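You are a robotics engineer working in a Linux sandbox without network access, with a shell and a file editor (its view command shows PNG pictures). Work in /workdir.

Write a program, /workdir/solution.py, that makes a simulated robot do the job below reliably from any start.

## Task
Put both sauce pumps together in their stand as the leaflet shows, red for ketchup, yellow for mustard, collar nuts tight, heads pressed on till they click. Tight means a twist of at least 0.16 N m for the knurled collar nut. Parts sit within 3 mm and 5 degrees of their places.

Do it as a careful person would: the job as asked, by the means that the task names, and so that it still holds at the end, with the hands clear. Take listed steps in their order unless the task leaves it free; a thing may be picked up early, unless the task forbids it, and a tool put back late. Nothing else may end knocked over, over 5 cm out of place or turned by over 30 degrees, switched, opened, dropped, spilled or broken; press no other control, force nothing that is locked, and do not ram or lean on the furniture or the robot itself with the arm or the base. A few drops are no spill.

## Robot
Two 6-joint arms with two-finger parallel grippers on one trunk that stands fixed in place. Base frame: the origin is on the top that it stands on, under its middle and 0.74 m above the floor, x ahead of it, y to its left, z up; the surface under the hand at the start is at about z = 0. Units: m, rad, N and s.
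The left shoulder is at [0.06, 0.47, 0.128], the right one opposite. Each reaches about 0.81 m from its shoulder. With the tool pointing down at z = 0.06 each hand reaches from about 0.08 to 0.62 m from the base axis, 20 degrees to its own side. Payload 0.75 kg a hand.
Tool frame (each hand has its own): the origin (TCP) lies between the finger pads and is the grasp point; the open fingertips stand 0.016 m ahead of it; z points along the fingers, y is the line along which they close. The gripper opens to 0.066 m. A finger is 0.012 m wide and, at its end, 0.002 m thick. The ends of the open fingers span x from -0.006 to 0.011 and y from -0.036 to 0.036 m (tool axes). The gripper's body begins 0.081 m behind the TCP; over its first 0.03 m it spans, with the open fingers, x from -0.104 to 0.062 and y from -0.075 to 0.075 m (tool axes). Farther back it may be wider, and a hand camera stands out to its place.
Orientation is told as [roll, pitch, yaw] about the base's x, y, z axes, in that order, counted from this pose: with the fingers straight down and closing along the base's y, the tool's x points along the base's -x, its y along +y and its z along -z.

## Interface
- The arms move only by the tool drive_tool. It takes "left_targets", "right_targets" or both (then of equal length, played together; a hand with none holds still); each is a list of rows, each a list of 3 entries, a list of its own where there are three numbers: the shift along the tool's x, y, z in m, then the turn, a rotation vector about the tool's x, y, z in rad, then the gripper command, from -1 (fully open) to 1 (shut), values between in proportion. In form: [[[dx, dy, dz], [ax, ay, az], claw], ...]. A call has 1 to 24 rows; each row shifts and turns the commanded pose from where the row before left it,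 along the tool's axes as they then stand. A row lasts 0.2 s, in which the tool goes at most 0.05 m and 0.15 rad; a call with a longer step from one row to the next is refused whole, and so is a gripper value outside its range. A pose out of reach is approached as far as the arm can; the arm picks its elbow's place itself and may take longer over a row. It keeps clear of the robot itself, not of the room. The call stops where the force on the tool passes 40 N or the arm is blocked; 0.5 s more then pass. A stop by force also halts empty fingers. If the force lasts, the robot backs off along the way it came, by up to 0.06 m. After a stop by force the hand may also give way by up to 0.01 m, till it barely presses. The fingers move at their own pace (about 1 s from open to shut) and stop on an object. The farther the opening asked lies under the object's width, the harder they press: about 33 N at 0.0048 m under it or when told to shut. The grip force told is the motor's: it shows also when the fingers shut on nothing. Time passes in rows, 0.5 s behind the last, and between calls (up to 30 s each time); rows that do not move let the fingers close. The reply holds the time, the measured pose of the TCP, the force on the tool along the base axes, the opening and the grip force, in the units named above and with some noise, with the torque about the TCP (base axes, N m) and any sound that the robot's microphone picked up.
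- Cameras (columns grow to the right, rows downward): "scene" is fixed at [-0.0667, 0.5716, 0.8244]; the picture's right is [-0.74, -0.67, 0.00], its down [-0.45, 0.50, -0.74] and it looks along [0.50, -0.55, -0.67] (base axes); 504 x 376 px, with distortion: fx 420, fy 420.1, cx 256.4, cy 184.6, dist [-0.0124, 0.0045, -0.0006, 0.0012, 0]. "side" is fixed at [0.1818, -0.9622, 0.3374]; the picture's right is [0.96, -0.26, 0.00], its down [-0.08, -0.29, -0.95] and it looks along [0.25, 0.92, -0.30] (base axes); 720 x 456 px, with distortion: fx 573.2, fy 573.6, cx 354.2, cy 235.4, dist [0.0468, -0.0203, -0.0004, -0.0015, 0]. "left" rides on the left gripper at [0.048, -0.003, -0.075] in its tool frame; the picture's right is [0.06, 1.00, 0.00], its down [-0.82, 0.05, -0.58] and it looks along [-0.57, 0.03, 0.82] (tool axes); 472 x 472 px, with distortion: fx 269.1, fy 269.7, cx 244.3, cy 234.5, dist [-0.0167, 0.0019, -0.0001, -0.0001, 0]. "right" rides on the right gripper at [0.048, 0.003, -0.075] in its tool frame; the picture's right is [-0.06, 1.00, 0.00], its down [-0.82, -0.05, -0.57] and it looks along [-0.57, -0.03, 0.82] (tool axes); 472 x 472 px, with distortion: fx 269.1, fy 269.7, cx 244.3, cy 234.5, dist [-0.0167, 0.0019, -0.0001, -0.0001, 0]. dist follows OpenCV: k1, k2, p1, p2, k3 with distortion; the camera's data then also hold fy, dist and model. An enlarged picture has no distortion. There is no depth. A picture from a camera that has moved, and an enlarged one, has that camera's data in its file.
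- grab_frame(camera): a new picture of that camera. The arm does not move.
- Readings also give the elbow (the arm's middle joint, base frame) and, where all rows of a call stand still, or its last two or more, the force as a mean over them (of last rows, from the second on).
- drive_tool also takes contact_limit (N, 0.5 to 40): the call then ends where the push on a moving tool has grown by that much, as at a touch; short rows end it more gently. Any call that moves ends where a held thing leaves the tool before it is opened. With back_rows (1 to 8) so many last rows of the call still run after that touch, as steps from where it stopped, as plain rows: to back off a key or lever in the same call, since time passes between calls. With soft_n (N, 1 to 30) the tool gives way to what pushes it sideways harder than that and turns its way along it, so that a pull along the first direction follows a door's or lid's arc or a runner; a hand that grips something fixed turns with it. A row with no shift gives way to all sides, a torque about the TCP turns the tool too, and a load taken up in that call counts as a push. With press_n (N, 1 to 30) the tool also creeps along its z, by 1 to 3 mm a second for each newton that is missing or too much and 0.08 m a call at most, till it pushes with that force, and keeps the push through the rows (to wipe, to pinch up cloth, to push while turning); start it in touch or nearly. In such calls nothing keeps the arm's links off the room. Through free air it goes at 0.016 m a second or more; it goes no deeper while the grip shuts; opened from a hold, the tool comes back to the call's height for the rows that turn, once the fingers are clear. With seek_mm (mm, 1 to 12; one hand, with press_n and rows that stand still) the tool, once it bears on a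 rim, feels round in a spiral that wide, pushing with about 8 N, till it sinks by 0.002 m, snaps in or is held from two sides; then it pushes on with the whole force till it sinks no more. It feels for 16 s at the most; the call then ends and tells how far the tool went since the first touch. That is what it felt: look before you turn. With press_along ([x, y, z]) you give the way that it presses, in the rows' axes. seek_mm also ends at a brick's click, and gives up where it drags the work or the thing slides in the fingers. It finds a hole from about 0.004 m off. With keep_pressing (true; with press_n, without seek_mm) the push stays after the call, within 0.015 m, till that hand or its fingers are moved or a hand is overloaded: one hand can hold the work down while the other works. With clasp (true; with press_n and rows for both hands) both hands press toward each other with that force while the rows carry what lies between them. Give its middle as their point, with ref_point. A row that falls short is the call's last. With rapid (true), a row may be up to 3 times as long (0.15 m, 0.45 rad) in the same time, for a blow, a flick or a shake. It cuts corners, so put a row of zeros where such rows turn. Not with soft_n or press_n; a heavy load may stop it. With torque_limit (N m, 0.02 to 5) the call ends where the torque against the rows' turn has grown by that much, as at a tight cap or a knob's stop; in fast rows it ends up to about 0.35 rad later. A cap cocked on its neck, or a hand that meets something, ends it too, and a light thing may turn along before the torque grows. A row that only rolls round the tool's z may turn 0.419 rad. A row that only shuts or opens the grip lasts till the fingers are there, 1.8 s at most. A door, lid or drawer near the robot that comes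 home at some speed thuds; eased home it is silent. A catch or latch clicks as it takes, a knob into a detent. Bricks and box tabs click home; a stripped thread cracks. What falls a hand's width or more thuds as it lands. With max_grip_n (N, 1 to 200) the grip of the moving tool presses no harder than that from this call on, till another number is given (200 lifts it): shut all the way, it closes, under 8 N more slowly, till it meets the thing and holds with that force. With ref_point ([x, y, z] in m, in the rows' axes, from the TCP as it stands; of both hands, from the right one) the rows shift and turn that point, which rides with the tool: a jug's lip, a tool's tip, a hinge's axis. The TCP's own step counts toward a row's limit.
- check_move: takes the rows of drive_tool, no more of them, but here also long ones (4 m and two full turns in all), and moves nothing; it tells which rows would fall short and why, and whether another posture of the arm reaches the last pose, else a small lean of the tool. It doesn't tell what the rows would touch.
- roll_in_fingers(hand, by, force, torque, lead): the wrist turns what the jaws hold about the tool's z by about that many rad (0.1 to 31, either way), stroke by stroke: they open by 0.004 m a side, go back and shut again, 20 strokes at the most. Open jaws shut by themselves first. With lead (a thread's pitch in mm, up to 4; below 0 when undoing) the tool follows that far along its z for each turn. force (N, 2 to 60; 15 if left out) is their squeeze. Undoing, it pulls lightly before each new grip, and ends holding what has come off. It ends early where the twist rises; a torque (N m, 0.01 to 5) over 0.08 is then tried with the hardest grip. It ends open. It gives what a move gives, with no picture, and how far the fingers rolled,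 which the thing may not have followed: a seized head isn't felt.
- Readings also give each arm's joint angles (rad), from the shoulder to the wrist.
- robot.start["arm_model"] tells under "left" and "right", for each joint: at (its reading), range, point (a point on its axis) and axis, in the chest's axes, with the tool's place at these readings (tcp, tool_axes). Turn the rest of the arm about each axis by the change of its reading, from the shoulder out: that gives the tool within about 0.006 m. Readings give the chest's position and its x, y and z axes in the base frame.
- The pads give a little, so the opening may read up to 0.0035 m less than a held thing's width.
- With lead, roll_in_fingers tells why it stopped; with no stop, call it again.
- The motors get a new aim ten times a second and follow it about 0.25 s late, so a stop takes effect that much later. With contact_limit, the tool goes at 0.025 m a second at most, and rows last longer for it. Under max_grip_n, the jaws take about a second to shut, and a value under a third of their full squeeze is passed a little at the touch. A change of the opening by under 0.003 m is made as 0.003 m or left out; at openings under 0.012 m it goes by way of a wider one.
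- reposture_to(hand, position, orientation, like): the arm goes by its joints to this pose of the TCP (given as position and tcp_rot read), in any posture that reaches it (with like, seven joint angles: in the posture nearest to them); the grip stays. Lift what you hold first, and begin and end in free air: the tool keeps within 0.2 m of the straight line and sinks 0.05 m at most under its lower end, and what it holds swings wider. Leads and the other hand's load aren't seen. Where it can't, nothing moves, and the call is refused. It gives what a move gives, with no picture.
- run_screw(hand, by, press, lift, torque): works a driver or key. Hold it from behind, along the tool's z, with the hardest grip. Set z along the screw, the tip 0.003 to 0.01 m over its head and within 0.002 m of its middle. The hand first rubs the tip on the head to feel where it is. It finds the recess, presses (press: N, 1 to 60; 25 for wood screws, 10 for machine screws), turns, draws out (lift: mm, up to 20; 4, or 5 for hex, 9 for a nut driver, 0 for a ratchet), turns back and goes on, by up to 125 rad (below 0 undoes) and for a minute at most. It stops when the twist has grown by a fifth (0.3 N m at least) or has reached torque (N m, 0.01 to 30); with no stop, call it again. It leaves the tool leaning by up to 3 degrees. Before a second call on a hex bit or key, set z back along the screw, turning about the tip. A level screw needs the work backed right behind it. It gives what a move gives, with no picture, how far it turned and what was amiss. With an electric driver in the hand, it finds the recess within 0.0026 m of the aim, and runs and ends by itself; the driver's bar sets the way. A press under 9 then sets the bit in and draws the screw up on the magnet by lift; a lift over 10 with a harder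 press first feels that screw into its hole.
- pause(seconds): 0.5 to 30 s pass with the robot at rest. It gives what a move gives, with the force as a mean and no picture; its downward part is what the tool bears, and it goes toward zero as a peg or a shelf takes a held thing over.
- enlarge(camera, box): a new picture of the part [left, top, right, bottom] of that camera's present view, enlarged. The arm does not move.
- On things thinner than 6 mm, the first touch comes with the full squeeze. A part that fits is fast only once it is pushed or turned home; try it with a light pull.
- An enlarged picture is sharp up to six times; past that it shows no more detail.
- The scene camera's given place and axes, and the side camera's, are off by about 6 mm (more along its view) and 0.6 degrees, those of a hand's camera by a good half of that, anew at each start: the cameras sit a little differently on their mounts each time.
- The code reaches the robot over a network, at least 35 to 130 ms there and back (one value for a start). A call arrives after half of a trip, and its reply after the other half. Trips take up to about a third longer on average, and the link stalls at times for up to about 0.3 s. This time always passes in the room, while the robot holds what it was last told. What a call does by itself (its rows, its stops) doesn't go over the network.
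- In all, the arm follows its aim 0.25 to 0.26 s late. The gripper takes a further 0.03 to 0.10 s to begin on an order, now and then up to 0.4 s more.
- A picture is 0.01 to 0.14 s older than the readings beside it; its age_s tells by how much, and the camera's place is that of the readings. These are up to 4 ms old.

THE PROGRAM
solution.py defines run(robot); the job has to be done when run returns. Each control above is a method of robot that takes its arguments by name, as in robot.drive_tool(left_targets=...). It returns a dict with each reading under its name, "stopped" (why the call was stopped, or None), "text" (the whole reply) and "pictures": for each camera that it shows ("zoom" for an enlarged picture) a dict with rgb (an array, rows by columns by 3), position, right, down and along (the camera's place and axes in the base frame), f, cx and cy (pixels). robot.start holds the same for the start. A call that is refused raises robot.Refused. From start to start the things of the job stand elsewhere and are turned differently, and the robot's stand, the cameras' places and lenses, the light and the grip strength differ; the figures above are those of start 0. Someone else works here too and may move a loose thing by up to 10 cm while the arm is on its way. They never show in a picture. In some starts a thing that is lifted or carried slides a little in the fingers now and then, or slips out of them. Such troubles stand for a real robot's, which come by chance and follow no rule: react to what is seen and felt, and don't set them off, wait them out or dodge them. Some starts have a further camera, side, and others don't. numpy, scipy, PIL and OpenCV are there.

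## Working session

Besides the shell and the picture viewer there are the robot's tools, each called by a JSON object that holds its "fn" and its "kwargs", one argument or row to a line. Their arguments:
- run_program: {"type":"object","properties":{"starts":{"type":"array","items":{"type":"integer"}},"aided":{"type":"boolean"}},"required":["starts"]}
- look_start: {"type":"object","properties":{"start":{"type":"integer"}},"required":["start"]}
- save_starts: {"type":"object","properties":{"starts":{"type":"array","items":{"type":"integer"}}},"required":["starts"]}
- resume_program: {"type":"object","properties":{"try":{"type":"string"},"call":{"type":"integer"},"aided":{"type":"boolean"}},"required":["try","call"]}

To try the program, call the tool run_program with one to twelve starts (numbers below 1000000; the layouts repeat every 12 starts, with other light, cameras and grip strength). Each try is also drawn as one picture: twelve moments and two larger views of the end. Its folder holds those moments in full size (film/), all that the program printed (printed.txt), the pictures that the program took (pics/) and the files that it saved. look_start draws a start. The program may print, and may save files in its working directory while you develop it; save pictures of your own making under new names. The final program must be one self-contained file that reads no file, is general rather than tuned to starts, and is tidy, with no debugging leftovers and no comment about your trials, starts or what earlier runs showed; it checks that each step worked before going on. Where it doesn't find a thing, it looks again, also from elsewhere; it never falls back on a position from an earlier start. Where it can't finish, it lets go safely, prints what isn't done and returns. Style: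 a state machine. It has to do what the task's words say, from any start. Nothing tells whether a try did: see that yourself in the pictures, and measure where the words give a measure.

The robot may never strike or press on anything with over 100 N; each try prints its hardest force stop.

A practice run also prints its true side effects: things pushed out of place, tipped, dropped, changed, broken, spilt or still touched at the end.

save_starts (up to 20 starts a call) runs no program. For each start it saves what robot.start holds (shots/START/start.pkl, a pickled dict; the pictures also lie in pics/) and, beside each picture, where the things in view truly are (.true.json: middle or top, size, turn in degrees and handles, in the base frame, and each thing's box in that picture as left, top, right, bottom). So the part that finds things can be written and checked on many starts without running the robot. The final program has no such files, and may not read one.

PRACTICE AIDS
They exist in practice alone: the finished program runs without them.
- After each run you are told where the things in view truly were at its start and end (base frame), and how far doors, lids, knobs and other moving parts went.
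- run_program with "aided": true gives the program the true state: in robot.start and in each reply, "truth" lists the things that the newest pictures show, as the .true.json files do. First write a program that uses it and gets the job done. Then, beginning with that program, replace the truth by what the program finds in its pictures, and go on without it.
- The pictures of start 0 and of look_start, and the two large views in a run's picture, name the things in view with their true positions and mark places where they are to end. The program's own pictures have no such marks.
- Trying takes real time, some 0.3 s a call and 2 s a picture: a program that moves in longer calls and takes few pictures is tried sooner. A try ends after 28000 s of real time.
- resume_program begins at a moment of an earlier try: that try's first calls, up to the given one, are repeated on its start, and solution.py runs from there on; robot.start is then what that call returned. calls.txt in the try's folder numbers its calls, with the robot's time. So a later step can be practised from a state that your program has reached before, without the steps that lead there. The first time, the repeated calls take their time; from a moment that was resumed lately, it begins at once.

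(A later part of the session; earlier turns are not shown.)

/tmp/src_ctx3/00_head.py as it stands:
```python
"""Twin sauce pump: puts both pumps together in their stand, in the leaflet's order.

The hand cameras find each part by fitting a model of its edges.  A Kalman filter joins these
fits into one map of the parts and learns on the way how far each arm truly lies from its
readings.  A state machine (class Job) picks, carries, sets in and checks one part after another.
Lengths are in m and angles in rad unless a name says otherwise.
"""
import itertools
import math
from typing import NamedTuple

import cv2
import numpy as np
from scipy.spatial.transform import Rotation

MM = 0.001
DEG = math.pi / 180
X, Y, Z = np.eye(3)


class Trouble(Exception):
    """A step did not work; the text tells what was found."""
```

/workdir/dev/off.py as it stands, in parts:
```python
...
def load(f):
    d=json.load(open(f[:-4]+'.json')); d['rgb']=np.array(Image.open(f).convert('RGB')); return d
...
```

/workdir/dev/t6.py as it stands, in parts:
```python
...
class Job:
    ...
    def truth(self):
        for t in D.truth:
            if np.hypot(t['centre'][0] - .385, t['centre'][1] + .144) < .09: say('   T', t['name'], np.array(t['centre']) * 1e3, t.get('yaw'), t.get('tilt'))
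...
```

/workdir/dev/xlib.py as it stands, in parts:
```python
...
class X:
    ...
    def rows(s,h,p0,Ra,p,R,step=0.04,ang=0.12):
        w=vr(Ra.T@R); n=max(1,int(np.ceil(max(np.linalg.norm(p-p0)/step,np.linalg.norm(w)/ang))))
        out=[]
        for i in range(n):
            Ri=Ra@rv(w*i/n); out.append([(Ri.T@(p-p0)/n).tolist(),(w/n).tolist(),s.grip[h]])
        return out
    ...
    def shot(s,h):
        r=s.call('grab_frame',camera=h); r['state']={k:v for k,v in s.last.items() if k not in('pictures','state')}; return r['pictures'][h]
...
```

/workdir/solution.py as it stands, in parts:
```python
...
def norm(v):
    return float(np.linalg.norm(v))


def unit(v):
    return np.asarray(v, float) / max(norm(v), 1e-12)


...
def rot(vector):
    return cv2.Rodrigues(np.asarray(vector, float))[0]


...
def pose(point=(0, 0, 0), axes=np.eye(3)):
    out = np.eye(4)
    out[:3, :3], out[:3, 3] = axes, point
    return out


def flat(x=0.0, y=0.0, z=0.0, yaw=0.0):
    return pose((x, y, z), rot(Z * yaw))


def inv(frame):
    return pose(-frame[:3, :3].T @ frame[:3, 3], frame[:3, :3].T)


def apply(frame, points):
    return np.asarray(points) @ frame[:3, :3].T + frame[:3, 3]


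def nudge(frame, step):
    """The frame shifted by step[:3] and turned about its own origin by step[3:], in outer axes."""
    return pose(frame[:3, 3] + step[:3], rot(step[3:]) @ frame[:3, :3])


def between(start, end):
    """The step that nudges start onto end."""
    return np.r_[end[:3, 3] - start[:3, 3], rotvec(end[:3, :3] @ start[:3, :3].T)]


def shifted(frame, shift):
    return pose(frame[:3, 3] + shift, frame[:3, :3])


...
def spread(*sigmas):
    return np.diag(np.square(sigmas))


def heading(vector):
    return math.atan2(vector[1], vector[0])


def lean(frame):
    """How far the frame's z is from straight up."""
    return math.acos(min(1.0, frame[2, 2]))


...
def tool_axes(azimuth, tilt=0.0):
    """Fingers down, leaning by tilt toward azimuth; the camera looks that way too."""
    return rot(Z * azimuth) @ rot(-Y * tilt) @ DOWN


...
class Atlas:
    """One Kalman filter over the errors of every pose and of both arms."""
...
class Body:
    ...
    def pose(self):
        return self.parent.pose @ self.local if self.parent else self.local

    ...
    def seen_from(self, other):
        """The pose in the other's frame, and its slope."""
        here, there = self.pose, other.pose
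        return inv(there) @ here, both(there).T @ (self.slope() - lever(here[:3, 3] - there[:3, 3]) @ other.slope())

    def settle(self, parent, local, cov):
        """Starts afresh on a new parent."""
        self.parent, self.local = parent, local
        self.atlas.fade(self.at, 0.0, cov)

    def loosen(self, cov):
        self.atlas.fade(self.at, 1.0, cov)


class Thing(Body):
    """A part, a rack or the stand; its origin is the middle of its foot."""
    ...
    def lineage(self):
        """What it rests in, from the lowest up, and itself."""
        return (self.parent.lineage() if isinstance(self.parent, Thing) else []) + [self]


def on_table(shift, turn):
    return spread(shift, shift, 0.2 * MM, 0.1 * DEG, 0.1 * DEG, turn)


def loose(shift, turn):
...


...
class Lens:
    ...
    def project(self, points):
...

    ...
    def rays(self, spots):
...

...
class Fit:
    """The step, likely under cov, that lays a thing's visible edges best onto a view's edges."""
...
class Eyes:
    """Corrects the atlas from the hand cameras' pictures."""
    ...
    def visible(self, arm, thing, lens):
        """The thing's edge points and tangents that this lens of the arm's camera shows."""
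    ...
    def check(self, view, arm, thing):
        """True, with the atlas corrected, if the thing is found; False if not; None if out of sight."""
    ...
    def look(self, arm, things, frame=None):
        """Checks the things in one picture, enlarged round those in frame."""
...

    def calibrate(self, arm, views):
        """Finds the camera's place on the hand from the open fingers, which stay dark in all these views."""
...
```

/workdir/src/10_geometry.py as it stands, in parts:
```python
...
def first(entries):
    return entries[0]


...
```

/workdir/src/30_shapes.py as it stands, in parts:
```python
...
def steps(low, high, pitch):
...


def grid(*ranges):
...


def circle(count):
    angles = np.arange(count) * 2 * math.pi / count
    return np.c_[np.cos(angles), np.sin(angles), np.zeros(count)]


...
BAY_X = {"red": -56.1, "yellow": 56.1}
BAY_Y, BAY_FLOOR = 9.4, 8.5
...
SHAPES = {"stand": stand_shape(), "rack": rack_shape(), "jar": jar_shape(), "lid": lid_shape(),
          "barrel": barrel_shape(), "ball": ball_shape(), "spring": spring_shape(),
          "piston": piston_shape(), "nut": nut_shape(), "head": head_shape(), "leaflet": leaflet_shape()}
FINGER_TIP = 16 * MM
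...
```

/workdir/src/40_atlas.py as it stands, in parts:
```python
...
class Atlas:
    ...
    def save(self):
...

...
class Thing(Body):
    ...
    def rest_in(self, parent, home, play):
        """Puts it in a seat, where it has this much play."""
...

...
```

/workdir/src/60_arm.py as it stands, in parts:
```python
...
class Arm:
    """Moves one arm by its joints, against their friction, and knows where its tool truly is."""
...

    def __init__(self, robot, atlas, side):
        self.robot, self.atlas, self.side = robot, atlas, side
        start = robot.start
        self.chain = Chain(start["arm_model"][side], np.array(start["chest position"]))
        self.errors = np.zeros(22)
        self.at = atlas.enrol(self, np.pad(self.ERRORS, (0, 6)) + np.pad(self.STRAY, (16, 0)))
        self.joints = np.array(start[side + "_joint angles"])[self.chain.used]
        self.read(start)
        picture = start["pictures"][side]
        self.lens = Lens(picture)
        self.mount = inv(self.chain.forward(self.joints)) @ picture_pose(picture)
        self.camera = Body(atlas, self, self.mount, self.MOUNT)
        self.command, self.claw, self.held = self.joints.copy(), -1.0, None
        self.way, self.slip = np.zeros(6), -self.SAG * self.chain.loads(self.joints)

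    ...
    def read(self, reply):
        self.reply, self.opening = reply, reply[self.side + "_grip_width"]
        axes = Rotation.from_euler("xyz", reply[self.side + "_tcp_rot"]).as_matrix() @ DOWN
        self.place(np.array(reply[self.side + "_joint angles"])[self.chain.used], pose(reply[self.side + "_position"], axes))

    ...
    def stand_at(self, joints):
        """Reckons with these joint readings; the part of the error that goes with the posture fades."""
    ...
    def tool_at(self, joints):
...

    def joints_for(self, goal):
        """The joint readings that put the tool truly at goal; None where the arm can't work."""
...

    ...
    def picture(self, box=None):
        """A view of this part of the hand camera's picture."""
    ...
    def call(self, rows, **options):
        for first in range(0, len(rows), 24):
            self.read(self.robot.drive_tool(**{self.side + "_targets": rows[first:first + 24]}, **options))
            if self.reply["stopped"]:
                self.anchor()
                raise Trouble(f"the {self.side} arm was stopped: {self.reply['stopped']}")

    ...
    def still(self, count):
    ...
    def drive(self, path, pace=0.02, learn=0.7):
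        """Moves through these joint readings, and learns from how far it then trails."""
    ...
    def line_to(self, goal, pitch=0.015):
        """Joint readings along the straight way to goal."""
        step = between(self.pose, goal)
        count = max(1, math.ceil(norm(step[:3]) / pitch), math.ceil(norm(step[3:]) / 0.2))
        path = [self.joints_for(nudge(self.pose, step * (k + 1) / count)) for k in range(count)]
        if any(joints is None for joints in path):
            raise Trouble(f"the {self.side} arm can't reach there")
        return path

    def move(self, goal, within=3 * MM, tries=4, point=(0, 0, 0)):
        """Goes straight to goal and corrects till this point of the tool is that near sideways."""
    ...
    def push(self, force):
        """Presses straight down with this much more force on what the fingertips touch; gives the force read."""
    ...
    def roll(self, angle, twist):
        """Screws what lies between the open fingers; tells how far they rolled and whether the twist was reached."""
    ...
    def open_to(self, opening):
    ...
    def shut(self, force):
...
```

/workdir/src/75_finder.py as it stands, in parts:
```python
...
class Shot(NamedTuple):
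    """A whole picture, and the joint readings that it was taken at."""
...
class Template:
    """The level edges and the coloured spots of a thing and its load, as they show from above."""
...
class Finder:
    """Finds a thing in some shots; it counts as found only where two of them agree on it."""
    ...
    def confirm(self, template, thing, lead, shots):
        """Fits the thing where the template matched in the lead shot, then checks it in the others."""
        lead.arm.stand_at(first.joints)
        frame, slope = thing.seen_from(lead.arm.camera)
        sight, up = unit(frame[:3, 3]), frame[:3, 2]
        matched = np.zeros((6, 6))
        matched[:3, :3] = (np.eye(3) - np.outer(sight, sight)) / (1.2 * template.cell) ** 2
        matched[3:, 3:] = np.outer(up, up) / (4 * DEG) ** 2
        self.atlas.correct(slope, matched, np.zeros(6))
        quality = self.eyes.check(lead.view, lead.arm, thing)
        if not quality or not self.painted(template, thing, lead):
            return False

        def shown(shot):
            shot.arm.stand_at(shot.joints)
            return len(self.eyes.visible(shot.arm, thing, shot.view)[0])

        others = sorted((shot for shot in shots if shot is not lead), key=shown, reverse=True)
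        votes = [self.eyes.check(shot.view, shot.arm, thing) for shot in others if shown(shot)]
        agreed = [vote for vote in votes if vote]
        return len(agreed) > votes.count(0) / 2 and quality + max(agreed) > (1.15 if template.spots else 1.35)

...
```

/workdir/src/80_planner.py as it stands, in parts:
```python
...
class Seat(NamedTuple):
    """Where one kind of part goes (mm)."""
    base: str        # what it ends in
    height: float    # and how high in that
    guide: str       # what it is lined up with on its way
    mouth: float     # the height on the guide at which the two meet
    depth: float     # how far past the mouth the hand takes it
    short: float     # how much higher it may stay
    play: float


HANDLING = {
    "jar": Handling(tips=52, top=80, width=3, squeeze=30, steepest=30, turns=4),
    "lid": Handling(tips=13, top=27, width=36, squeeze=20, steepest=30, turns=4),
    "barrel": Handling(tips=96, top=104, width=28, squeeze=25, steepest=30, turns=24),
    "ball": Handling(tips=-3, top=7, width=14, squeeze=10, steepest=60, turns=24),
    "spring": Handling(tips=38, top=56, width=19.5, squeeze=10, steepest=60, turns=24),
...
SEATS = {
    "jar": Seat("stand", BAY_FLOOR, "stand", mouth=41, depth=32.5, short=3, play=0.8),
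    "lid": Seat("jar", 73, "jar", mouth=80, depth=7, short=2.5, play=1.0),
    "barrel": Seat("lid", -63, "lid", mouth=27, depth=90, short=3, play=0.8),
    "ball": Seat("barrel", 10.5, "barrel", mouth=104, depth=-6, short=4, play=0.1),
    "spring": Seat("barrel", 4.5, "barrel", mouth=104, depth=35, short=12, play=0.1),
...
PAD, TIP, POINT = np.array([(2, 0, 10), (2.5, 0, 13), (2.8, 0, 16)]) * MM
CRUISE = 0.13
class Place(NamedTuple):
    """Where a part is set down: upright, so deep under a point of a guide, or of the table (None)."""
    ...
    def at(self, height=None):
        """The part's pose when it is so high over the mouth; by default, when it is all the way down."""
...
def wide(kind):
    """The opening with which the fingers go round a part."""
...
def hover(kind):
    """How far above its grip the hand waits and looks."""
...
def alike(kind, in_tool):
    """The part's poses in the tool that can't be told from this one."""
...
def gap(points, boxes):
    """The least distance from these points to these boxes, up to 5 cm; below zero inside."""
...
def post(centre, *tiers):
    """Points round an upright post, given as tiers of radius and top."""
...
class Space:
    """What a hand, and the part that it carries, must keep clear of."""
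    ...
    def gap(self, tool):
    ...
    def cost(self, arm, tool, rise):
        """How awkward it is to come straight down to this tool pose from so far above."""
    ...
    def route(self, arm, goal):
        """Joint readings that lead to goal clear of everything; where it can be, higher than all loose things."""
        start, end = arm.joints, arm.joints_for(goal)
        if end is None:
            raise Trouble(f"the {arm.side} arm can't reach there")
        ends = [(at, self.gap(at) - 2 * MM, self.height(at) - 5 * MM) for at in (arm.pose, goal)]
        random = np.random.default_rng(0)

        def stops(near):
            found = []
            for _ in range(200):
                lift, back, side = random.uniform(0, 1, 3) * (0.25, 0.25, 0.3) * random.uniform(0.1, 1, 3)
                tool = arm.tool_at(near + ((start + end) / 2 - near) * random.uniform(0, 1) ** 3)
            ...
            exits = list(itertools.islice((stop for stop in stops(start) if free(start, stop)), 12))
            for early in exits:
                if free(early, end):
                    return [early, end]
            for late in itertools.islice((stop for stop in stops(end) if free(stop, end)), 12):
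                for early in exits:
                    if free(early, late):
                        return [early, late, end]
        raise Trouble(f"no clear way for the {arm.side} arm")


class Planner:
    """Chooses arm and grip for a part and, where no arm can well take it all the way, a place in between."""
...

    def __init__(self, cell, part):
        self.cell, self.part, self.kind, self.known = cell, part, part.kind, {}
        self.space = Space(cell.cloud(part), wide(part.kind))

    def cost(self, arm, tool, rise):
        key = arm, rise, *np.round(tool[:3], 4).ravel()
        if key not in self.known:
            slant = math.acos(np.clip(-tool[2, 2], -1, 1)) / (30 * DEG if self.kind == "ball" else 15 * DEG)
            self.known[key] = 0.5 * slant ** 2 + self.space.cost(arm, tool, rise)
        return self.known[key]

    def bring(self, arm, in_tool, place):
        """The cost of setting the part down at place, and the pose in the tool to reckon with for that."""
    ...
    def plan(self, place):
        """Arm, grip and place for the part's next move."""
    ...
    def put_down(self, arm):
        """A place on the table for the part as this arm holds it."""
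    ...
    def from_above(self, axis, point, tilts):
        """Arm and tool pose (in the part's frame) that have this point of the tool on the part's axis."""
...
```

```bash
cd /workdir && python3 - <<'E'
def sub(f,a,b):
    s=open(f).read(); assert a in s,(f,a); open(f,'w').write(s.replace(a,b))
sub('src/75_finder.py','stand_at(first.joints)','stand_at(lead.joints)')
sub('src/60_arm.py','''        for first in range(0, len(rows), 24):
            self.read(self.robot.drive_tool(**{self.side + "_targets": rows[first:first + 24]}, **options))''','''        for start in range(0, len(rows), 24):
            self.read(self.robot.drive_tool(**{self.side + "_targets": rows[start:start + 24]}, **options))''')
sub('src/60_arm.py','''    def __init__(self, robot, atlas, side):
        self.robot, self.atlas, self.side = robot, atlas, side''','''    def __init__(self, robot, atlas, side):
        self.robot, self.atlas, self.side, self.heard = robot, atlas, side, ""''')
sub('src/60_arm.py','''        self.reply, self.opening = reply, reply[self.side + "_grip_width"]
''','''        self.reply, self.opening = reply, reply[self.side + "_grip_width"]
        self.heard += str(reply.get("heard", ""))
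''')
sub('src/80_planner.py','depth=-6, short=4, play=0.1)','depth=-9, short=4, play=0.1)')
sub('src/80_planner.py','''    play: float

''','''    play: float
    sway: float      # how far it may lean there, in degrees

''')
for k,v in dict(jar=.3,lid=.4,barrel=.5,ball=0,spring=0,piston=1.5,nut=1.5,head=1.5).items():
    import re
    s=open('src/80_planner.py').read(); s=re.sub(r'("%s": Seat\(.*play=[\d.]+)\)'%k, r'\1, sway=%s)'%v, s); open('src/80_planner.py','w').write(s)
sub('src/80_planner.py','''    def __init__(self, cell, part):
        self.cell, self.part, self.kind, self.known = cell, part, part.kind, {}
''','''    def __init__(self, cell, part, whim=0):
        """With some whim the choice differs from try to try."""
        self.cell, self.part, self.kind, self.known = cell, part, part.kind, {}
        self.whim, self.random = whim, np.random.default_rng(whim)
''')
sub('src/80_planner.py','''0.5 * slant ** 2 + self.space.cost(arm, tool, rise)''','''0.5 * slant ** 2 + self.space.cost(arm, tool, rise) + self.random.uniform(0, self.whim)''')
s=open('src/75_finder.py').read()
i=s.index('        def shown(shot):'); 
s=s[:i]+'''        agreed = self.votes(thing, [shot for shot in shots if shot is not lead])
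        return bool(agreed) and quality + max(agreed) > (1.15 if template.spots else 1.35)

    def votes(self, thing, shots, shifty=False):
        """The qualities of the thing's good fits to these shots, unless most that should show it don't."""
        def shown(shot):
            shot.arm.stand_at(shot.joints)
            return len(self.eyes.visible(shot.arm, thing, shot.view)[0])

        votes = [self.eyes.check(shot.view, shot.arm, thing, shifty) for shot in sorted(shots, key=shown, reverse=True) if shown(shot)]
        agreed = [vote for vote in votes if vote]
        return agreed if len(agreed) > votes.count(0) / 2 else []

    def attempt(self, thing, shots, test):
        """Keeps what test does to the atlas, and the thing on the map, only if it comes out true."""
        family, saved, now = thing.family(), self.atlas.save(), {shot.arm: shot.arm.joints for shot in shots}
        self.eyes.things += [member for member in family if member not in self.eyes.things]
        if not test():
            self.forget(thing)
            self.atlas.restore(saved)
            return False
        for arm, joints in now.items():
            arm.stand_at(joints)
        return True

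    def forget(self, thing):
        self.eyes.things[:] = [other for other in self.eyes.things if other not in thing.family()]

    def recheck(self, thing, shots):
        """Whether the thing is where the atlas has it, or nearly."""
        return self.attempt(thing, shots, lambda: sum(sorted(self.votes(thing, shots, True))[-2:]) > 1.3)

    def find(self, thing, shots, near=None):
        """Looks for a thing that stands on the table, anywhere or within near = (centre, reach)."""
        def stands(shot, frame):
            thing.settle(None, frame, on_table(0.1, 30 * DEG))
            return self.confirm(template, thing, shot, shots)

        self.forget(thing)
        template, saved = Template(thing), self.atlas.save()
        guesses = self.guesses(template, shots, near)
        self.atlas.restore(saved)
        return any(self.attempt(thing, shots, lambda: stands(shot, frame)) for _, shot, frame in guesses)
'''
open('src/75_finder.py','w').write(s)
E
cat > src/85_cell.py <<'E'
# ---------------------------------------------------------------- both arms among the things

class Cell:
    """Moves the arms clear of the things and of each other, and shows them the table from many sides."""

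    # Bearing from the shoulder toward the middle (degrees), distance, and the fingers' lean (degrees).
    OUTLOOKS = [(45, 0.30, 10), (78, 0.30, 10), (115, 0.22, 0), (70, 0.17, 0), (20, 0.17, 0), (10, 0.32, 10)]
    PARKED = (-15, 0.25, 0)
    ALOFT = 0.32

    def __init__(self, robot):
        self.atlas, self.things, self.table, self.out = Atlas(), [], [], None
        self.arms = [Arm(robot, self.atlas, side) for side in ("right", "left")]
        self.eyes = Eyes(self.atlas, self.things)
        self.finder = Finder(self.eyes)
        self.stand, self.leaflet = Thing(self.atlas, "stand"), Thing(self.atlas, "leaflet")
        bases = [post(arm.chain.shoulder, (0.1, 0.02), (0.07, 0.17)) for arm in self.arms]
        self.robot_cloud = np.concatenate(bases + [post(0 * Z, (0.055, 0.09), (0.03, 0.6))])

    def cloud(self, but=None):
        return np.concatenate([apply(thing.pose, thing.shape.cloud) for thing in self.things if thing is not but] + [self.robot_cloud])

    def space(self, arm):
        return Space(self.cloud(arm.held), arm.opening, arm.held, arm.held and arm.held.local)

    def travel(self, arm, goal):
        """Takes the tool to goal; the other arm is parked first."""
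        if self.out not in (None, arm):
            self.park(self.out)
        self.out = arm
        arm.drive(self.space(arm).route(arm, goal), pace=0.04)

    def park(self, arm):
        self.travel(arm, self.outlook(arm, *self.PARKED))
        self.out = None

    def rise(self, arm, least):
        """Lifts the tool straight up, so far at least and on till it is clear, as far as the arm reaches."""
        space, goal = self.space(arm), arm.pose
        for height in np.arange(0.01, least + 0.11, 0.005):
            higher = shifted(arm.pose, Z * height)
            if arm.joints_for(higher) is None:
                break
            goal = higher
            if height >= least and space.gap(goal) > 5 * MM:
                break
        arm.move(goal, 5 * MM, 1)

    def first_free(self, arm, goals):
        """The first of these tool poses that the arm reaches with room to spare."""
        space = self.space(arm)
        return next((goal for goal in goals if arm.joints_for(goal) is not None and space.gap(goal) > 8 * MM), None)

    def outlook(self, arm, bearing, distance, tilt):
        azimuth = -math.copysign(DEG, arm.chain.shoulder[1]) * bearing
        point = arm.chain.shoulder * (1, 1, 0) + rot(Z * azimuth) @ X * distance + Z * self.ALOFT
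        return pose(point, tool_axes(azimuth, tilt * DEG))

    def shoot(self, arm, goal):
        self.travel(arm, goal)
        view = arm.picture()
        return Shot(arm, arm.joints, view)

    def look_round(self):
        """Shots from above all things; they also show each camera's place on its hand."""
        shots = []
        for arm in self.arms:
            arm.move(shifted(arm.pose, Z * max(self.ALOFT - arm.pose[2, 3], 0)), 0.02, 1)
            own = [self.shoot(arm, self.outlook(arm, *outlook)) for outlook in self.OUTLOOKS + [self.PARKED]]
            self.out = None
            self.eyes.calibrate(arm, [shot.view for shot in own])
            shots += own
        return shots

    def look_over(self, centres, height):
        """Shots from this height, each centre from two sides, by the nearer arm or the one that holds a part."""
        def lookout(arm, centre, swing, tilt):
            axes = tool_axes(heading(centre - arm.chain.shoulder) + swing, tilt)
            camera = pose(axes=axes) @ arm.mount
            ray = camera[:3, :3] @ arm.lens.rays(arm.lens.size * (0.5, 0.25))
            return pose(centre + ray * height / ray[2] - camera[:3, 3], axes)

        shots, arms = [], [arm for arm in self.arms if arm.held] or self.arms
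        for arm in sorted(arms, key=lambda arm: arm is not self.out):
            for centre, swing in itertools.product(centres, (-20 * DEG, 20 * DEG)):
                if arm is min(arms, key=lambda arm: norm(centre - arm.chain.shoulder)):
                    goal = self.first_free(arm, (lookout(arm, centre, swing, tilt * DEG) for tilt in range(0, 50, 10)))
                    with contextlib.suppress(NoWay):
                        shots += [] if goal is None else [self.shoot(arm, goal)]
        return shots

    def map_table(self):
        """Notes the points between the things as places that are surely on the table."""
        outline = cv2.convexHull(np.float32([thing.pose[:2, 3] for thing in self.things if thing is not self.leaflet]))
        points = grid(np.arange(-0.3, 0.7, 0.025), np.arange(-0.7, 0.7, 0.025), [0])
        self.table = [point for point in points if cv2.pointPolygonTest(outline, tuple(point[:2]), False) >= 0]
E
cat > src/90_job.py <<'E'
# ---------------------------------------------------------------- the job

COLOURS = ("red", "yellow")
ORDER = ("jar", "lid", "barrel", "ball", "spring", "piston", "nut", "head")
FASTENING = {"nut": ["tighten"], "head": ["press on"]}
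RACKED = {"barrel": (-66, 5), "spring": (-16, 5), "piston": (30, 5), "ball": (74, 22)}
TWIST, PITCH, NUT_TIGHT, HEAD_HOME = 0.25, 2.6 * MM, 19 * MM, 76 * MM


class Job:
    """The state machine.  Each state does one thing, checks it and returns the next state.

    survey -> choose -> reach -> grasp -> carry -> line_up -> lower -> let_go -> verify -> choose ...
              choose -> tighten | press -> choose,  choose -> finish
    any Trouble -> recover -> (search ->) carry | choose,  or after too many -> give_up -> finish
    """

    TRIES = 9

    def __init__(self, robot):
        self.robot, self.cell = robot, Cell(robot)
        self.parts = {(kind, colour): Thing(self.cell.atlas, kind, colour)
                      for kind in ("rack", *ORDER) for colour in COLOURS}
        for (kind, (x, z)), colour in itertools.product(RACKED.items(), COLOURS):
            self.parts[kind, colour].rest_in(self.parts["rack", colour], flat(x * MM, 0, z * MM), loose(0.5 * MM, 1 * DEG))
        self.steps = [(deed, kind, colour) for kind in ORDER for colour in COLOURS
                      for deed in ["set in"] + FASTENING.get(kind, [])]
        self.arm, self.part, self.grip, self.place, self.lost = self.cell.arms[0], None, None, None, None
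        self.troubles = 0

    def run(self, state):
        while state:
            try:
                state = state()
            except (Trouble, self.robot.Refused) as trouble:
                print("trouble:", trouble)
                self.troubles += 1
                self.lost = trouble.thing if isinstance(trouble, Lost) else self.lost
                state = self.recover if self.troubles <= self.TRIES else self.give_up

    # Finding the things.

    def survey(self):
        cell = self.cell
        wanted = [cell.stand, cell.leaflet] + [self.parts[kind, colour] for kind in ("rack", "head", "lid", "jar", "nut")
                                               for colour in COLOURS]
        shots = cell.look_round()
        for radius, count in ((0, 0), (0.19, 6), (0.36, 9), (0.1, 3), (0.28, 7)):
            middle = cell.stand.pose[:3, 3] if cell.stand in cell.things else X * 0.3
            shots = shots[-30:] + cell.look_over(middle + circle(count) * radius, 0.41)
            missing = [thing for thing in wanted if thing not in cell.things and not cell.finder.find(thing, shots)]
            if not missing:
                break
        if set(missing) - {cell.leaflet}:
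            print("not found:", ", ".join(map(str, missing)))
            return self.give_up
        for kind in ("jar", "lid", "nut"):
            twins = sorted((self.parts[kind, colour] for colour in COLOURS), key=lambda part: part.seen_from(cell.stand)[0][0, 3])
            for part, colour in zip(twins, COLOURS):
                self.parts[kind, colour], part.colour = part, colour
        cell.map_table()
        return self.choose

    def see(self, thing, *others):
        """Corrects the map from a close picture of the thing and what it rests in."""
        return self.cell.eyes.look(self.arm, [*thing.lineage(), *others], [thing, *others])

    def see_part(self):
        if not self.see(self.part)[self.part]:
            raise Lost(self.part)

    def glance(self, point):
        """Makes sure that what stands near this point has not been moved."""
        near = [thing for thing in self.cell.things if thing.parent is None and
                np.linalg.norm((apply(thing.pose, thing.shape.cloud) - point)[:, :2], axis=1).min() < 0.15]
        for thing, quality in self.cell.eyes.look(self.arm, near).items():
            if quality == 0 and self.troubles < 3 and self.see(thing)[thing] == 0:
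                raise Lost(thing)

    def search(self):
        """Looks for what is lost from several sides, first where it was, then farther off."""
        finder, shots = self.cell.finder, []
        centre = self.lost.pose[:3, 3] * (1, 1, 0)
        chain = dict.fromkeys([self.lost.lineage()[0], self.lost])
        for radius, count in ((0, 1), (0.12, 4), (0.28, 6)):
            shots += self.cell.look_over(centre + circle(count) * radius, 0.33)
            if all(finder.recheck(thing, shots) or finder.find(thing, shots, (centre, 0.16 + radius)) for thing in chain):
                self.lost = None
                return self.carry if self.arm.held else self.choose
        raise Lost(self.lost)

    # Taking a part.

    def choose(self):
        """Takes up the leaflet's next step."""
        if not self.cell.table:
            return self.survey
        if not self.steps:
            return self.finish
        deed, kind, colour = self.steps[0]
        self.part = self.parts[kind, colour]
        if deed != "set in":
            return self.tighten if deed == "tighten" else self.press
        seat = SEATS[kind]
        guide = self.parts.get((seat.guide, colour), self.cell.stand)
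        place = Place(guide, self.bay() @ flat(z=seat.mouth * MM), seat.depth * MM)
        self.arm, self.grip, self.place = self.planner().plan(place)
        return self.reach

    def bay(self):
        return flat(BAY_X[self.part.colour] * MM, BAY_Y * MM) if self.part.kind == "jar" else np.eye(4)

    def planner(self):
        return Planner(self.cell, self.part, self.troubles // 2)

    def done(self):
        self.steps.pop(0)
        self.troubles = 0
        return self.choose

    def over_part(self, height=0.0):
        return shifted(self.part.pose @ self.grip, Z * height)

    def come_over(self, opening, height):
        """Brings the open hand to this height over its grip; it looks first from above all loose things."""
        self.arm.open_to(opening)
        high = max(CRUISE + FINGER_TIP - self.over_part()[2, 3], height)
        lookout = self.cell.first_free(self.arm, map(self.over_part, steps(high, height, 0.02)))
        self.cell.travel(self.arm, self.over_part(height) if lookout is None else lookout)
        self.glance(self.part.pose[:3, 3])
        self.see_part()
        if Space(self.cell.cloud(self.part), opening).cost(self.arm, self.over_part(), height) == math.inf:
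            raise Trouble(f"no room to take {self.part} this way")
        if norm(between(self.arm.pose, self.over_part(height))[:3]) > 0.015:
            self.cell.travel(self.arm, self.over_part(height))
            self.see_part()

    def reach(self):
        """Brings the open fingers round the part."""
        arm, kind = self.arm, self.part.kind
        self.come_over(wide(kind), hover(kind))
        arm.move(self.over_part((HANDLING[kind].top - HANDLING[kind].tips + 3) * MM), 1.5 * MM, 2, PAD)
        self.see_part()
        for _ in range(3):
            arm.move(self.over_part(), 1.2 * MM, 4, PAD)
            if self.see(self.part)[self.part] == 0:
                raise Lost(self.part)
            if norm(apply(arm.pose, PAD) - apply(self.over_part(), PAD)) < 3 * MM:
                return self.grasp
        raise Trouble(f"the fingers don't get round {self.part}")

    def grasp(self):
        arm, part = self.arm, self.part
        arm.shut(HANDLING[part.kind].squeeze)
        local = inv(arm.pose) @ part.pose
        centred = nudge(local, between(local, inv(self.grip)) * (0, 1, 0, 1, 0, 1))
        for thing in part.lineage()[:-1]:
            thing.shake()
        part.settle(arm, centred, spread(1 * MM, 0.5 * MM, 1 * MM, 2 * DEG, 2 * DEG, 2 * DEG))
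        arm.held, arm.heard, part.firm = part, "", False
        self.feel()
        self.cell.rise(arm, 35 * MM)
        self.watch()
        return self.carry

    def gripped(self):
        return -4.5 * MM < self.arm.opening - HANDLING[self.part.kind].width * MM < 3 * MM

    def feel(self):
        if not self.gripped():
            raise Trouble(f"the fingers don't hold {self.part}")

    def watch(self, guide=None):
        """Sees how the part lies in the fingers, and where its guide is."""
        part = self.part
        self.feel()
        part.loosen(loose(0.5 * MM, 1.5 * DEG))
        found = self.see(guide, part) if guide else self.see(part)
        if guide and not any(found[thing] for thing in guide.lineage()):
            raise Lost(guide.lineage()[0])
        if found[part] == 0:
            part.loosen(loose(6 * MM, 12 * DEG))
            if self.see(part)[part] == 0:
                raise Trouble(f"{part} doesn't show in the fingers")

    # Setting it in.

    def over_place(self, height=None):
        return self.place.at(height) @ inv(self.part.local)

    def carry(self):
        """Takes the part over its place, a little beyond, so that the camera sees past it."""
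        arm, part, planner = self.arm, self.part, self.planner()
        if planner.bring(arm, part.local, self.place)[0] == math.inf:
            self.place = planner.put_down(arm)
        part.local = planner.bring(arm, part.local, self.place)[1]
        ahead = unit(-self.over_place()[:3, 0] * (1, 1, 0))
        peeks = (shifted(self.over_place(height), ahead * far) for far in (0.03, 0.015, 0) for height in (0.04, 0.025))
        peek = self.cell.first_free(arm, peeks)
        self.cell.travel(arm, self.over_place(0.02) if peek is None else peek)
        self.feel()
        self.glance(self.place.at()[:3, 3])
        self.watch(self.place.guide)
        return self.line_up

    def line_up(self):
        """Holds the part upright right over the mouth; after misses it tries a little beside."""
        arm, part, place = self.arm, self.part, self.place
        beside = rot(Z * 2.4 * self.troubles) @ X * min(max(self.troubles - 1, 0), 2) * 0.6 * MM
        for turn, height in enumerate([10 * MM] + [max(3 * MM, -place.depth)] * 5):
            arm.move(shifted(self.over_place(height), beside), (0.6 if turn else 1.5) * MM, 4, part.local[:3, 3])
            self.watch(place.guide)
            miss = between(shifted(place.at(), beside), part.pose)
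            if turn and norm(miss[:2]) < (0.6 + 0.2 * turn) * MM and norm(miss[3:5]) < (1 + 0.3 * turn) * DEG:
                return self.let_go if part.kind == "ball" else self.lower
        raise Trouble(f"{part} doesn't come over its place")

    def lower(self):
        """Lowers the part, slowly at the mouth and at the end, till it bears on its seat."""
        arm, part, place = self.arm, self.part, self.place
        middle = max(between(place.at(), part.pose)[2] - 15 * MM, 0)
        count = math.ceil(middle / 0.015)
        strides = [3 * MM] * 4 + [middle / max(count, 1)] * count + [3 * MM] * (1 if part.kind == "spring" else 7)
        arm.lower(self.over_place(), strides, part.local[:3, 3])
        self.shake(place.guide)
        self.watch(place.guide)
        if between(place.at(), part.pose)[2] > (SEATS[part.kind].short if place.guide else 5) * MM:
            raise Trouble(f"{part} stays too high")
        return self.let_go

    @staticmethod
    def shake(thing):
        for member in thing.lineage() if thing else []:
            member.shake()

    def seat(self, height, doubt):
        """Notes that the part now sits so high in its base."""
        part, seat = self.part, SEATS[self.part.kind]
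        base = self.parts.get((seat.base, part.colour), self.cell.stand)
        home = self.bay() @ flat(z=height)
        if part.kind == "head":
            home = inv(base.pose) @ Place(base, home, 0.0).at()
        turn = 5 * DEG if part.kind == "head" else 1.2 * DEG
        part.rest_in(base, home, spread(seat.play * MM, seat.play * MM, doubt, seat.sway * DEG, seat.sway * DEG, turn))

    def let_go(self):
        arm, part = self.arm, self.part
        arm.open_to(min(wide(part.kind), arm.opening + 12 * MM))
        arm.held = None
        if self.place.guide:
            self.seat(SEATS[part.kind].height * MM, (1.0 if part.kind in ("piston", "nut", "head") else 0.3) * MM)
        else:
            part.settle(None, flat(*part.pose[:2, 3], yaw=heading(part.pose[:3, 0])), on_table(3 * MM, 2 * DEG))
        self.cell.rise(arm, hover(part.kind))
        return self.verify

    def verify(self):
        """Sees whether the part sits as it should; ball and spring are out of sight when they do."""
        part = self.part
        if self.see(part)[part] == 0:
            raise Lost(part)
        if self.place.guide is None:
            return self.choose
        off = between(part.home, part.local)
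        if abs(off[2]) > (SEATS[part.kind].short + 1) * MM or norm(off[:2]) > 4 * MM or norm(off[3:5]) > 6 * DEG:
            raise Trouble(f"{part} doesn't sit right")
        if part.kind == "head" and self.spout_off() > 3 * DEG:
            raise Trouble(f"{part} points aside")
        part.firm = True
        return self.done()

    def spout_off(self):
        return abs(heading(self.part.seen_from(self.cell.stand)[0][:3, 0]))

    # Fastening.

    def tighten(self):
        """Screws the nut down turn by turn till it takes the twist, and sees that it has sunk."""
        nut, pad = self.part, PAD * (0.25, 0, 1)
        self.arm, self.grip = self.planner().from_above(Z * 13 * MM, pad, [0])
        arm, tight = self.arm, False
        self.come_over(Arm.OPEN, 0.03)
        for _ in range(8):
            for within in (2 * MM, 0.8 * MM):
                arm.move(Place(nut, np.eye(4), 0.0).at() @ self.grip, within, 4, pad)
                self.see_part()
            rolled, tight = arm.roll(2 * math.pi, TWIST)
            self.shake(nut.parent)
            self.seat(max(nut.local[2, 3] - rolled * PITCH / (2 * math.pi), NUT_TIGHT), 2.5 * MM)
            self.see_part()
            if tight:
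                break
        sunk = nut.local[2, 3] < NUT_TIGHT + 4 * MM
        if tight and not sunk:
            arm.roll(-2 * math.pi, 2 * TWIST)
        if not (tight and sunk):
            raise Trouble(f"{nut} is not tight on its neck")
        self.seat(NUT_TIGHT, 0.5 * MM)
        self.cell.rise(arm, 0.05)
        return self.done()

    def clicked(self):
        return any(sound in arm.heard for arm in self.cell.arms for sound in ("snap", "click"))

    def press(self):
        """Presses on the head with the shut fingertips, harder and harder, till it clicks."""
        head = self.part
        self.arm, self.grip = self.planner().from_above(Z * 24 * MM, POINT, np.array([0, 10, 20]) * DEG)
        arm = self.arm
        self.come_over(0.04, 0.02)
        arm.shut(20)
        arm.move(self.over_part(4 * MM), 1 * MM, 3, POINT)
        arm.lower(self.over_part(), [3 * MM] * 5, POINT, 2.5 * MM)
        for _ in range(20):
            if self.clicked() or arm.push(4) > 34:
                break
        arm.drive([arm.joints], learn=0.0)
        self.cell.rise(arm, 0.03)
        arm.open_to(Arm.OPEN)
        self.shake(head.parent)
        self.seat(HEAD_HOME if self.clicked() else head.home[2, 3], 2 * MM)
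        self.see_part()
        if not self.clicked():
            raise Trouble(f"{head} has not clicked")
        if self.spout_off() > 5 * DEG:
            print(f"not right: {head} points {self.spout_off() / DEG:.0f} degrees aside")
        for arm in self.cell.arms:
            arm.heard = ""
        return self.done()

    # Troubles, and the end.

    def recover(self):
        """Lifts the hand clear, with the part if it still has it, and starts the step again."""
        arm, part = self.arm, self.part
        arm.call(arm.still(1))
        if arm.held and not (self.gripped() and (part.kind != "jar" or arm.opening > 0.7 * MM or self.see(part)[part])):
            arm.held, self.lost = None, part
            part.settle(None, flat(*part.pose[:2, 3], yaw=heading(part.pose[:3, 0])), on_table(5 * MM, 10 * DEG))
            self.cell.finder.forget(part)
        if part and not arm.held:
            arm.open_to(max(arm.opening, wide(part.kind)))
        self.cell.rise(arm, 0.03)
        if self.lost and not arm.held:
            arm.open_to(Arm.OPEN)
        return self.search if self.lost else self.carry if arm.held else self.choose

    def give_up(self):
        """Sets down what the hand holds."""
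        arm = self.arm
        if arm.held:
            with contextlib.suppress(Trouble, self.robot.Refused):
                self.cell.rise(arm, 0.01)
                planner = self.planner()
                self.place = planner.put_down(arm)
                arm.held.local = planner.bring(arm, arm.held.local, self.place)[1]
                self.cell.travel(arm, self.over_place(0.03))
            with contextlib.suppress(Trouble, self.robot.Refused):
                arm.lower(arm.pose, [5 * MM] * 50)
        with contextlib.suppress(Trouble, self.robot.Refused):
            arm.open_to(min(arm.opening + 15 * MM, Arm.OPEN))
            arm.held = None
            self.cell.rise(arm, 0.06)
        return self.finish

    def finish(self):
        if self.cell.out:
            with contextlib.suppress(Trouble, self.robot.Refused):
                self.cell.park(self.cell.out)
        left = [f"{deed} {self.parts[kind, colour]}" for deed, kind, colour in self.steps]
        print("not done: " + "; ".join(left) if left else "both pumps are put together")


def run(robot):
    job = Job(robot)
    job.run(job.survey)
E
python3 - <<'E'
def sub(f,a,b):
    s=open(f).read(); assert a in s,(f,a); open(f,'w').write(s.replace(a,b))
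sub('/workdir/src/00_head.py','import itertools','import contextlib\nimport itertools')
s=open('/workdir/src/00_head.py').read().rstrip('\n')
s+='''


class NoWay(Trouble):
    """An arm can't get there; it has not moved."""


class Lost(Trouble):
    """A thing is not where the map has it."""

    def __init__(self, thing):
        super().__init__(f"{thing} is not where it was")
        self.thing = thing
'''
open('/workdir/src/00_head.py','w').write(s)
sub('/workdir/src/80_planner.py','''raise Trouble(f"the {arm.side} arm can't reach there")''','''raise NoWay(f"the {arm.side} arm can't reach there")''')
sub('/workdir/src/60_arm.py','''raise Trouble(f"the {self.side} arm can't reach there")''','''raise NoWay(f"the {self.side} arm can't reach there")''')
sub('/workdir/src/80_planner.py','raise Trouble(f"no clear way','raise NoWay(f"no clear way')
sub('/workdir/src/30_shapes.py','np.arange(count) * 2 * math.pi / count\n','np.linspace(0, 2 * math.pi, count, endpoint=False)\n')
E
cat > dev/dbg.py <<'E'
# ---- development hooks
import pickle, time, os, sys, traceback, builtins
np.set_printoptions(precision=1, suppress=True, linewidth=200)
U6 = np.r_[[1000] * 3, [1 / DEG] * 3]
LOG = open('log.txt', 'w', buffering=1)
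def say(*a): builtins.print(*a, file=LOG)
def print(*a):
    say('PRINT', *a); builtins.print(str(' '.join(map(str, a)))[:110]) if D.prints < 7 or not str(a[0]).startswith('trouble') else 0; D.prints += 1
class D: n = 0; ov = None; view = None; moves = []; calls = 0; robot = None; truth = []; known = {}; save = True; t = 0; prints = 0; quiet = False; stop = None
def flush():
    if D.ov is not None and D.save:
        os.makedirs('ov', exist_ok=True); cv2.imwrite('ov/%04d.jpg' % D.n, D.ov[..., ::-1], [1, 80])
    D.ov = None
_init = Fit.__init__
def _fit(self, view, frame, cov, points, tangents):
    _init(self, view, frame, cov, points, tangents)
    D.last = 'n%d q%.2f b%.0f s%.1f %s' % (len(points), self.quality, self.blur, self.surprise, self.step * U6)
    if D.quiet: return
    if D.view is not view:
        flush(); D.n = D.calls; D.view = view; D.ov = cv2.resize(view.rgb, None, fx=1.3, fy=1.3, interpolation=cv2.INTER_CUBIC)
    if D.ov is not None:
        for f, c, r in ((frame, (255, 0, 255), 4), (nudge(frame, self.step), (0, 255, 255) if self.quality > Eyes.SURE else (0, 0, 255), 7)):
            for u in view.project(apply(f, points)): cv2.circle(D.ov, tuple(int(v) for v in np.round(np.clip(((u + .5) * 1.3 - .5) * 8, -1e5, 1e5))), r, c, -1, cv2.LINE_AA, 3)
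Fit.__init__ = _fit
_efit = Eyes.fit
def _efit2(self, view, arm, thing):
    r = _efit(self, view, arm, thing)
    if not D.quiet: say('   fit c%d %s x%.1f %-9s' % (D.calls, arm.side[0], view.focal / 269, (thing.colour or '-')[0] + thing.kind), D.last if r[0] else 'unseen')
    return r
Eyes.fit = _efit2
def _quiet(name):
    f = getattr(Finder, name)
    def g(self, thing, shots, *a):
        D.quiet = True; t = time.process_time()
        try: r = f(self, thing, shots, *a)
        finally: D.quiet = False
        say('  ', name, thing, len(shots), r, thing.pose[:3, 3] * 1e3, 'yaw %.0f lean %.0f cpu %.1f' % (heading(thing.pose[:3, 0]) / DEG, lean(thing.pose) / DEG, time.process_time() - t)); return r
    setattr(Finder, name, g)
_quiet('find'); _quiet('recheck')
def extra(r): return [l for l in r['text'].split('\n') if not l.startswith(('left', 'right', 'chest', 't:'))]
class Spy:
    def __init__(s, r): D.robot = s; s.r = r; s.start = r.start; s.Refused = r.Refused; s.note(r.start)
    def note(s, r):
        D.t = r.get('t', D.t)
        if r.get('truth'):
            t = r['truth']; D.truth = t['things'] if isinstance(t, dict) and 'things' in t else t
    def __getattr__(s, k):
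        f = getattr(s.r, k)
        def g(**a):
            D.calls += 1; r = f(**a); s.note(r)
            if k not in ('enlarge', 'grab_frame'):
                D.moves.append((D.calls, k, {x: y for x, y in a.items() if 'targets' not in x}, {x: y for x, y in r.items() if x not in ('pictures', 'truth', 'text')}))
                if extra(r): say('  NOTE c%d' % D.calls, extra(r))
            return r
        return g
_drive = Arm.drive
def _drive2(self, path, *a, **k):
    b = self.pose; _drive(self, path, *a, **k)
    say('    c%d %s drive%d %s miss %s F %s w %.1f' % (D.calls, self.side[0], len(path), between(b, self.tool_at(path[-1]))[:3] * 1e3, between(self.tool_at(path[-1]), self.pose)[:3] * 1e3, np.array(self.reply[self.side + '_force']), self.opening * 1e3))
Arm.drive = _drive2
_push = Arm.push
def _push2(self, f):
    r = _push(self, f); say('    c%d push F %.1f at %s' % (D.calls, r, self.pose[:3, 3] * 1e3)); return r
Arm.push = _push2
def tell(part):
    for t in D.truth:
        if t['name'].split()[-1] == part.kind and norm(np.array(t['centre'][:2]) - part.pose[:2, 3]) < .045: say('  TRUTH', t['name'], np.array(t['centre']) * 1e3, 'yaw', t.get('yaw'), 'tilt', t.get('tilt'), '| mine', part.pose[:3, 3] * 1e3, 'yaw %.1f lean %.1f' % (heading(part.pose[:3, 0]) / DEG, lean(part.pose) / DEG), 'stand', [x['yaw'] for x in D.truth if 'stand' in x['name']])
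def _state(name):
    f = getattr(Job, name)
    def g(self):
        p = self.part; a = self.arm; info = ''
        if name == 'choose':
            checkpoint(self)
            if D.stop and self.steps and self.steps[0][1] == D.stop: return self.finish
        if name in ('recover', 'search'): checkpoint(self)
        if name == 'reach': info = '%s tilt %.0f az %.0f -> %s' % (a.side, math.acos(np.clip(-self.over_part()[2, 2], -1, 1)) / DEG, heading(-self.over_part()[:3, 0]) / DEG, self.place.guide or self.place.mouth[:2, 3] * 1e3)
        if name in ('carry', 'line_up', 'lower', 'let_go'): info = 'inhand %s lean %.1f miss %s tilt %.0f' % ((part_shift(self)) * U6, lean(p.pose) / DEG, between(self.place.at(), p.pose)[:3] * 1e3, math.acos(np.clip(-a.pose[2, 2], -1, 1)) / DEG)
        say('STATE %s c%d t%.0f real%.0f cpu%.0f' % (name, D.calls, D.t, time.time() - T0, time.process_time()), '' if name == 'choose' else p, info)
        try: return f(self)
        finally:
            if name in ('verify', 'tighten', 'press'): say('  RESULT', p, p.local[:3, 3] * 1e3, 'lean %.1f' % (lean(p.local) / DEG)); tell(p)
    g.__name__ = name; setattr(Job, name, g)
def part_shift(job):
    return min((between(h, job.part.local) for h in alike(job.part.kind, inv(job.grip))), key=lambda s: norm(s[3:]) + 20 * norm(s[:3]))
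for _n in 'survey search choose reach grasp carry line_up lower let_go verify tighten press recover give_up finish'.split(): _state(_n)
class _P(pickle.Pickler):
    def persistent_id(s, o):
        if o is D.robot: return 'robot'
        if isinstance(o, type) and globals().get(o.__name__) is o: return 'class:' + o.__name__
        for k, v in SHAPES.items():
            if o is v: return 'shape:' + k
class _U(pickle.Unpickler):
    def persistent_load(s, p): return D.robot if p == 'robot' else SHAPES[p[6:]] if p.startswith('shape:') else globals()[p[6:]]
def checkpoint(job):
    for a in job.cell.arms: a.reply = {k: v for k, v in a.reply.items() if k not in ('pictures', 'truth')}
    os.makedirs('ck', exist_ok=True)
    with open('ck/%04d.pkl' % D.calls, 'wb') as f: _P(f).dump(job)
def restore(run, call):
    D.calls = call
    return _U(open('/workdir/runs/%s/ck/%04d.pkl' % (run, call), 'rb')).load()
T0 = time.time()
RESUME = None
def run(robot):
    robot = Spy(robot)
    try:
        if RESUME: job = restore(*RESUME[:2]); job.run(getattr(job, RESUME[2]))
        else: job = Job(robot); job.run(job.survey)
    except Exception: say(traceback.format_exc()); builtins.print(traceback.format_exc()[-400:])
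    finally: flush(); pickle.dump(D.moves, open('moves.pkl', 'wb')); say('END c%d t%.0f real%.0f' % (D.calls, D.t, time.time() - T0))
E
./build.sh dev/dbg.py && python3 -m pyflakes solution.py 2>&1 | head; wc -l solution.py; df -h /workdir | tail -1; du -sh runs
```

```text
python3.13: No module named pyflakes
2062 solution.py
/dev/vda        252G  1.9G   80G   3% /
370M	runs
```

```bash
cd /workdir && wc -l src/* | tail -1 && cat > dev/mklay.py <<'E'
exec(open('/workdir/dev/a10.py').read().split("if __name__")[0])
for n in map(int,sys.argv[1].split(',')):
    atlas,arms,things,want=survey(n)
    T=pickle.load(open(f'/workdir/runs/018_start{n}/truth.pkl','rb')); truth={(t['name'],tuple(t['centre'])):t for _,l in T for t in l}
    out=[]
    for t in want:
        if t in things: out.append((t.kind,t.colour,t.pose))
        else:
            twin=[o for o in want if o.kind==t.kind and o is not t][0]
            e=max((x for x in truth.values() if x['name'].split()[-1]==t.kind),key=lambda x:norm(twin.pose[:2,3]-x['centre'][:2]))
            out.append((t.kind,t.colour,flat(*e['centre'][:2],0,e['yaw']*DEG)))
    pickle.dump(out,open(f'/workdir/dev/lay{n}.pkl','wb'))
E
(timeout 550 python3 dev/mklay.py 0,1,2,3,4,5 > /tmp/o2.txt 2>&1 & timeout 550 python3 dev/mklay.py 6,7,8,9,10,11 > /tmp/o7.txt 2>&1; wait); cut -c1-150 /tmp/o2.txt /tmp/o7.txt | grep -v retry
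```

```text
 1929 total
0 [True, True] 32s  st 4/1 le ? ra ? ra ? he 6/2 he ? li 4/0 li 5/1 ja 5/1 ja 4/0 nu 6/-0 nu 3/0
1 [True, True] 41s  st 5/-0 le ? ra ? ra ? he 5/2 he ? li 4/-0 li 2/-1 ja 6/-1 ja 4/-2 nu 6/0 nut:MISSING
2 [True, True] 35s  st 1/0 le ? ra ? ra ? he 3/3 he ? li 2/1 li 1/-0 ja 1/-0 jar:MISSING nu 1/-0 nu 2/-0
3 [True, True] 34s  st 3/-1 le ? ra ? ra ? he 8/-1 he ? li 3/-1 li 9/-1 ja 2/-1 ja 5/-1 nu 2/-0 nu 7/-0
4 [True, True] 36s  st 2/-1 le ? ra ? ra ? he 4/2 he ? li 3/-1 li 5/-1 ja 5/-0 ja 4/-1 nu 5/0 nut:MISSING
5 [True, True] 33s  st 8/1 le ? ra ? ra ? he 3/4 he ? li 4/0 li 8/1 ja 6/1 ja 11/1 nu 5/-0 nu 12/-0
6 [True, True] 32s  st 8/1 le ? ra ? ra ? he 6/3 he ? li 6/0 li 7/1 ja 8/0 ja 7/-0 nu 6/0 nu 8/-0
7 [True, True] 31s  st 3/-0 le ? ra ? ra ? he 2/4 he ? li 3/-1 li 2/-1 ja 3/-0 ja 1/1 nu 1/-0 nu 4/-0
8 [True, True] 35s  st 4/0 le ? ra ? ra ? he 5/0 he ? li 5/0 li 6/0 ja 3/1 jar:MISSING nu 5/0 nu 2/0
9 [True, True] 33s  st 5/0 le ? ra ? ra ? he 6/2 he ? li 2/1 li 4/1 ja 5/1 ja 5/1 nu 4/-0 nu 8/0
10 [True, True] 35s  st 3/-0 le ? ra ? ra ? he 3/3 he ? li 4/0 li 5/0 ja 4/-1 ja 2/0 nu 4/0 nu 3/0
11 [True, True] 39s  st 8/1 le ? ra ? ra ? he 5/3 he ? li 9/0 li 8/1 ja 10/0 jar:MISSING nu 7/0 nu 11/-0
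```

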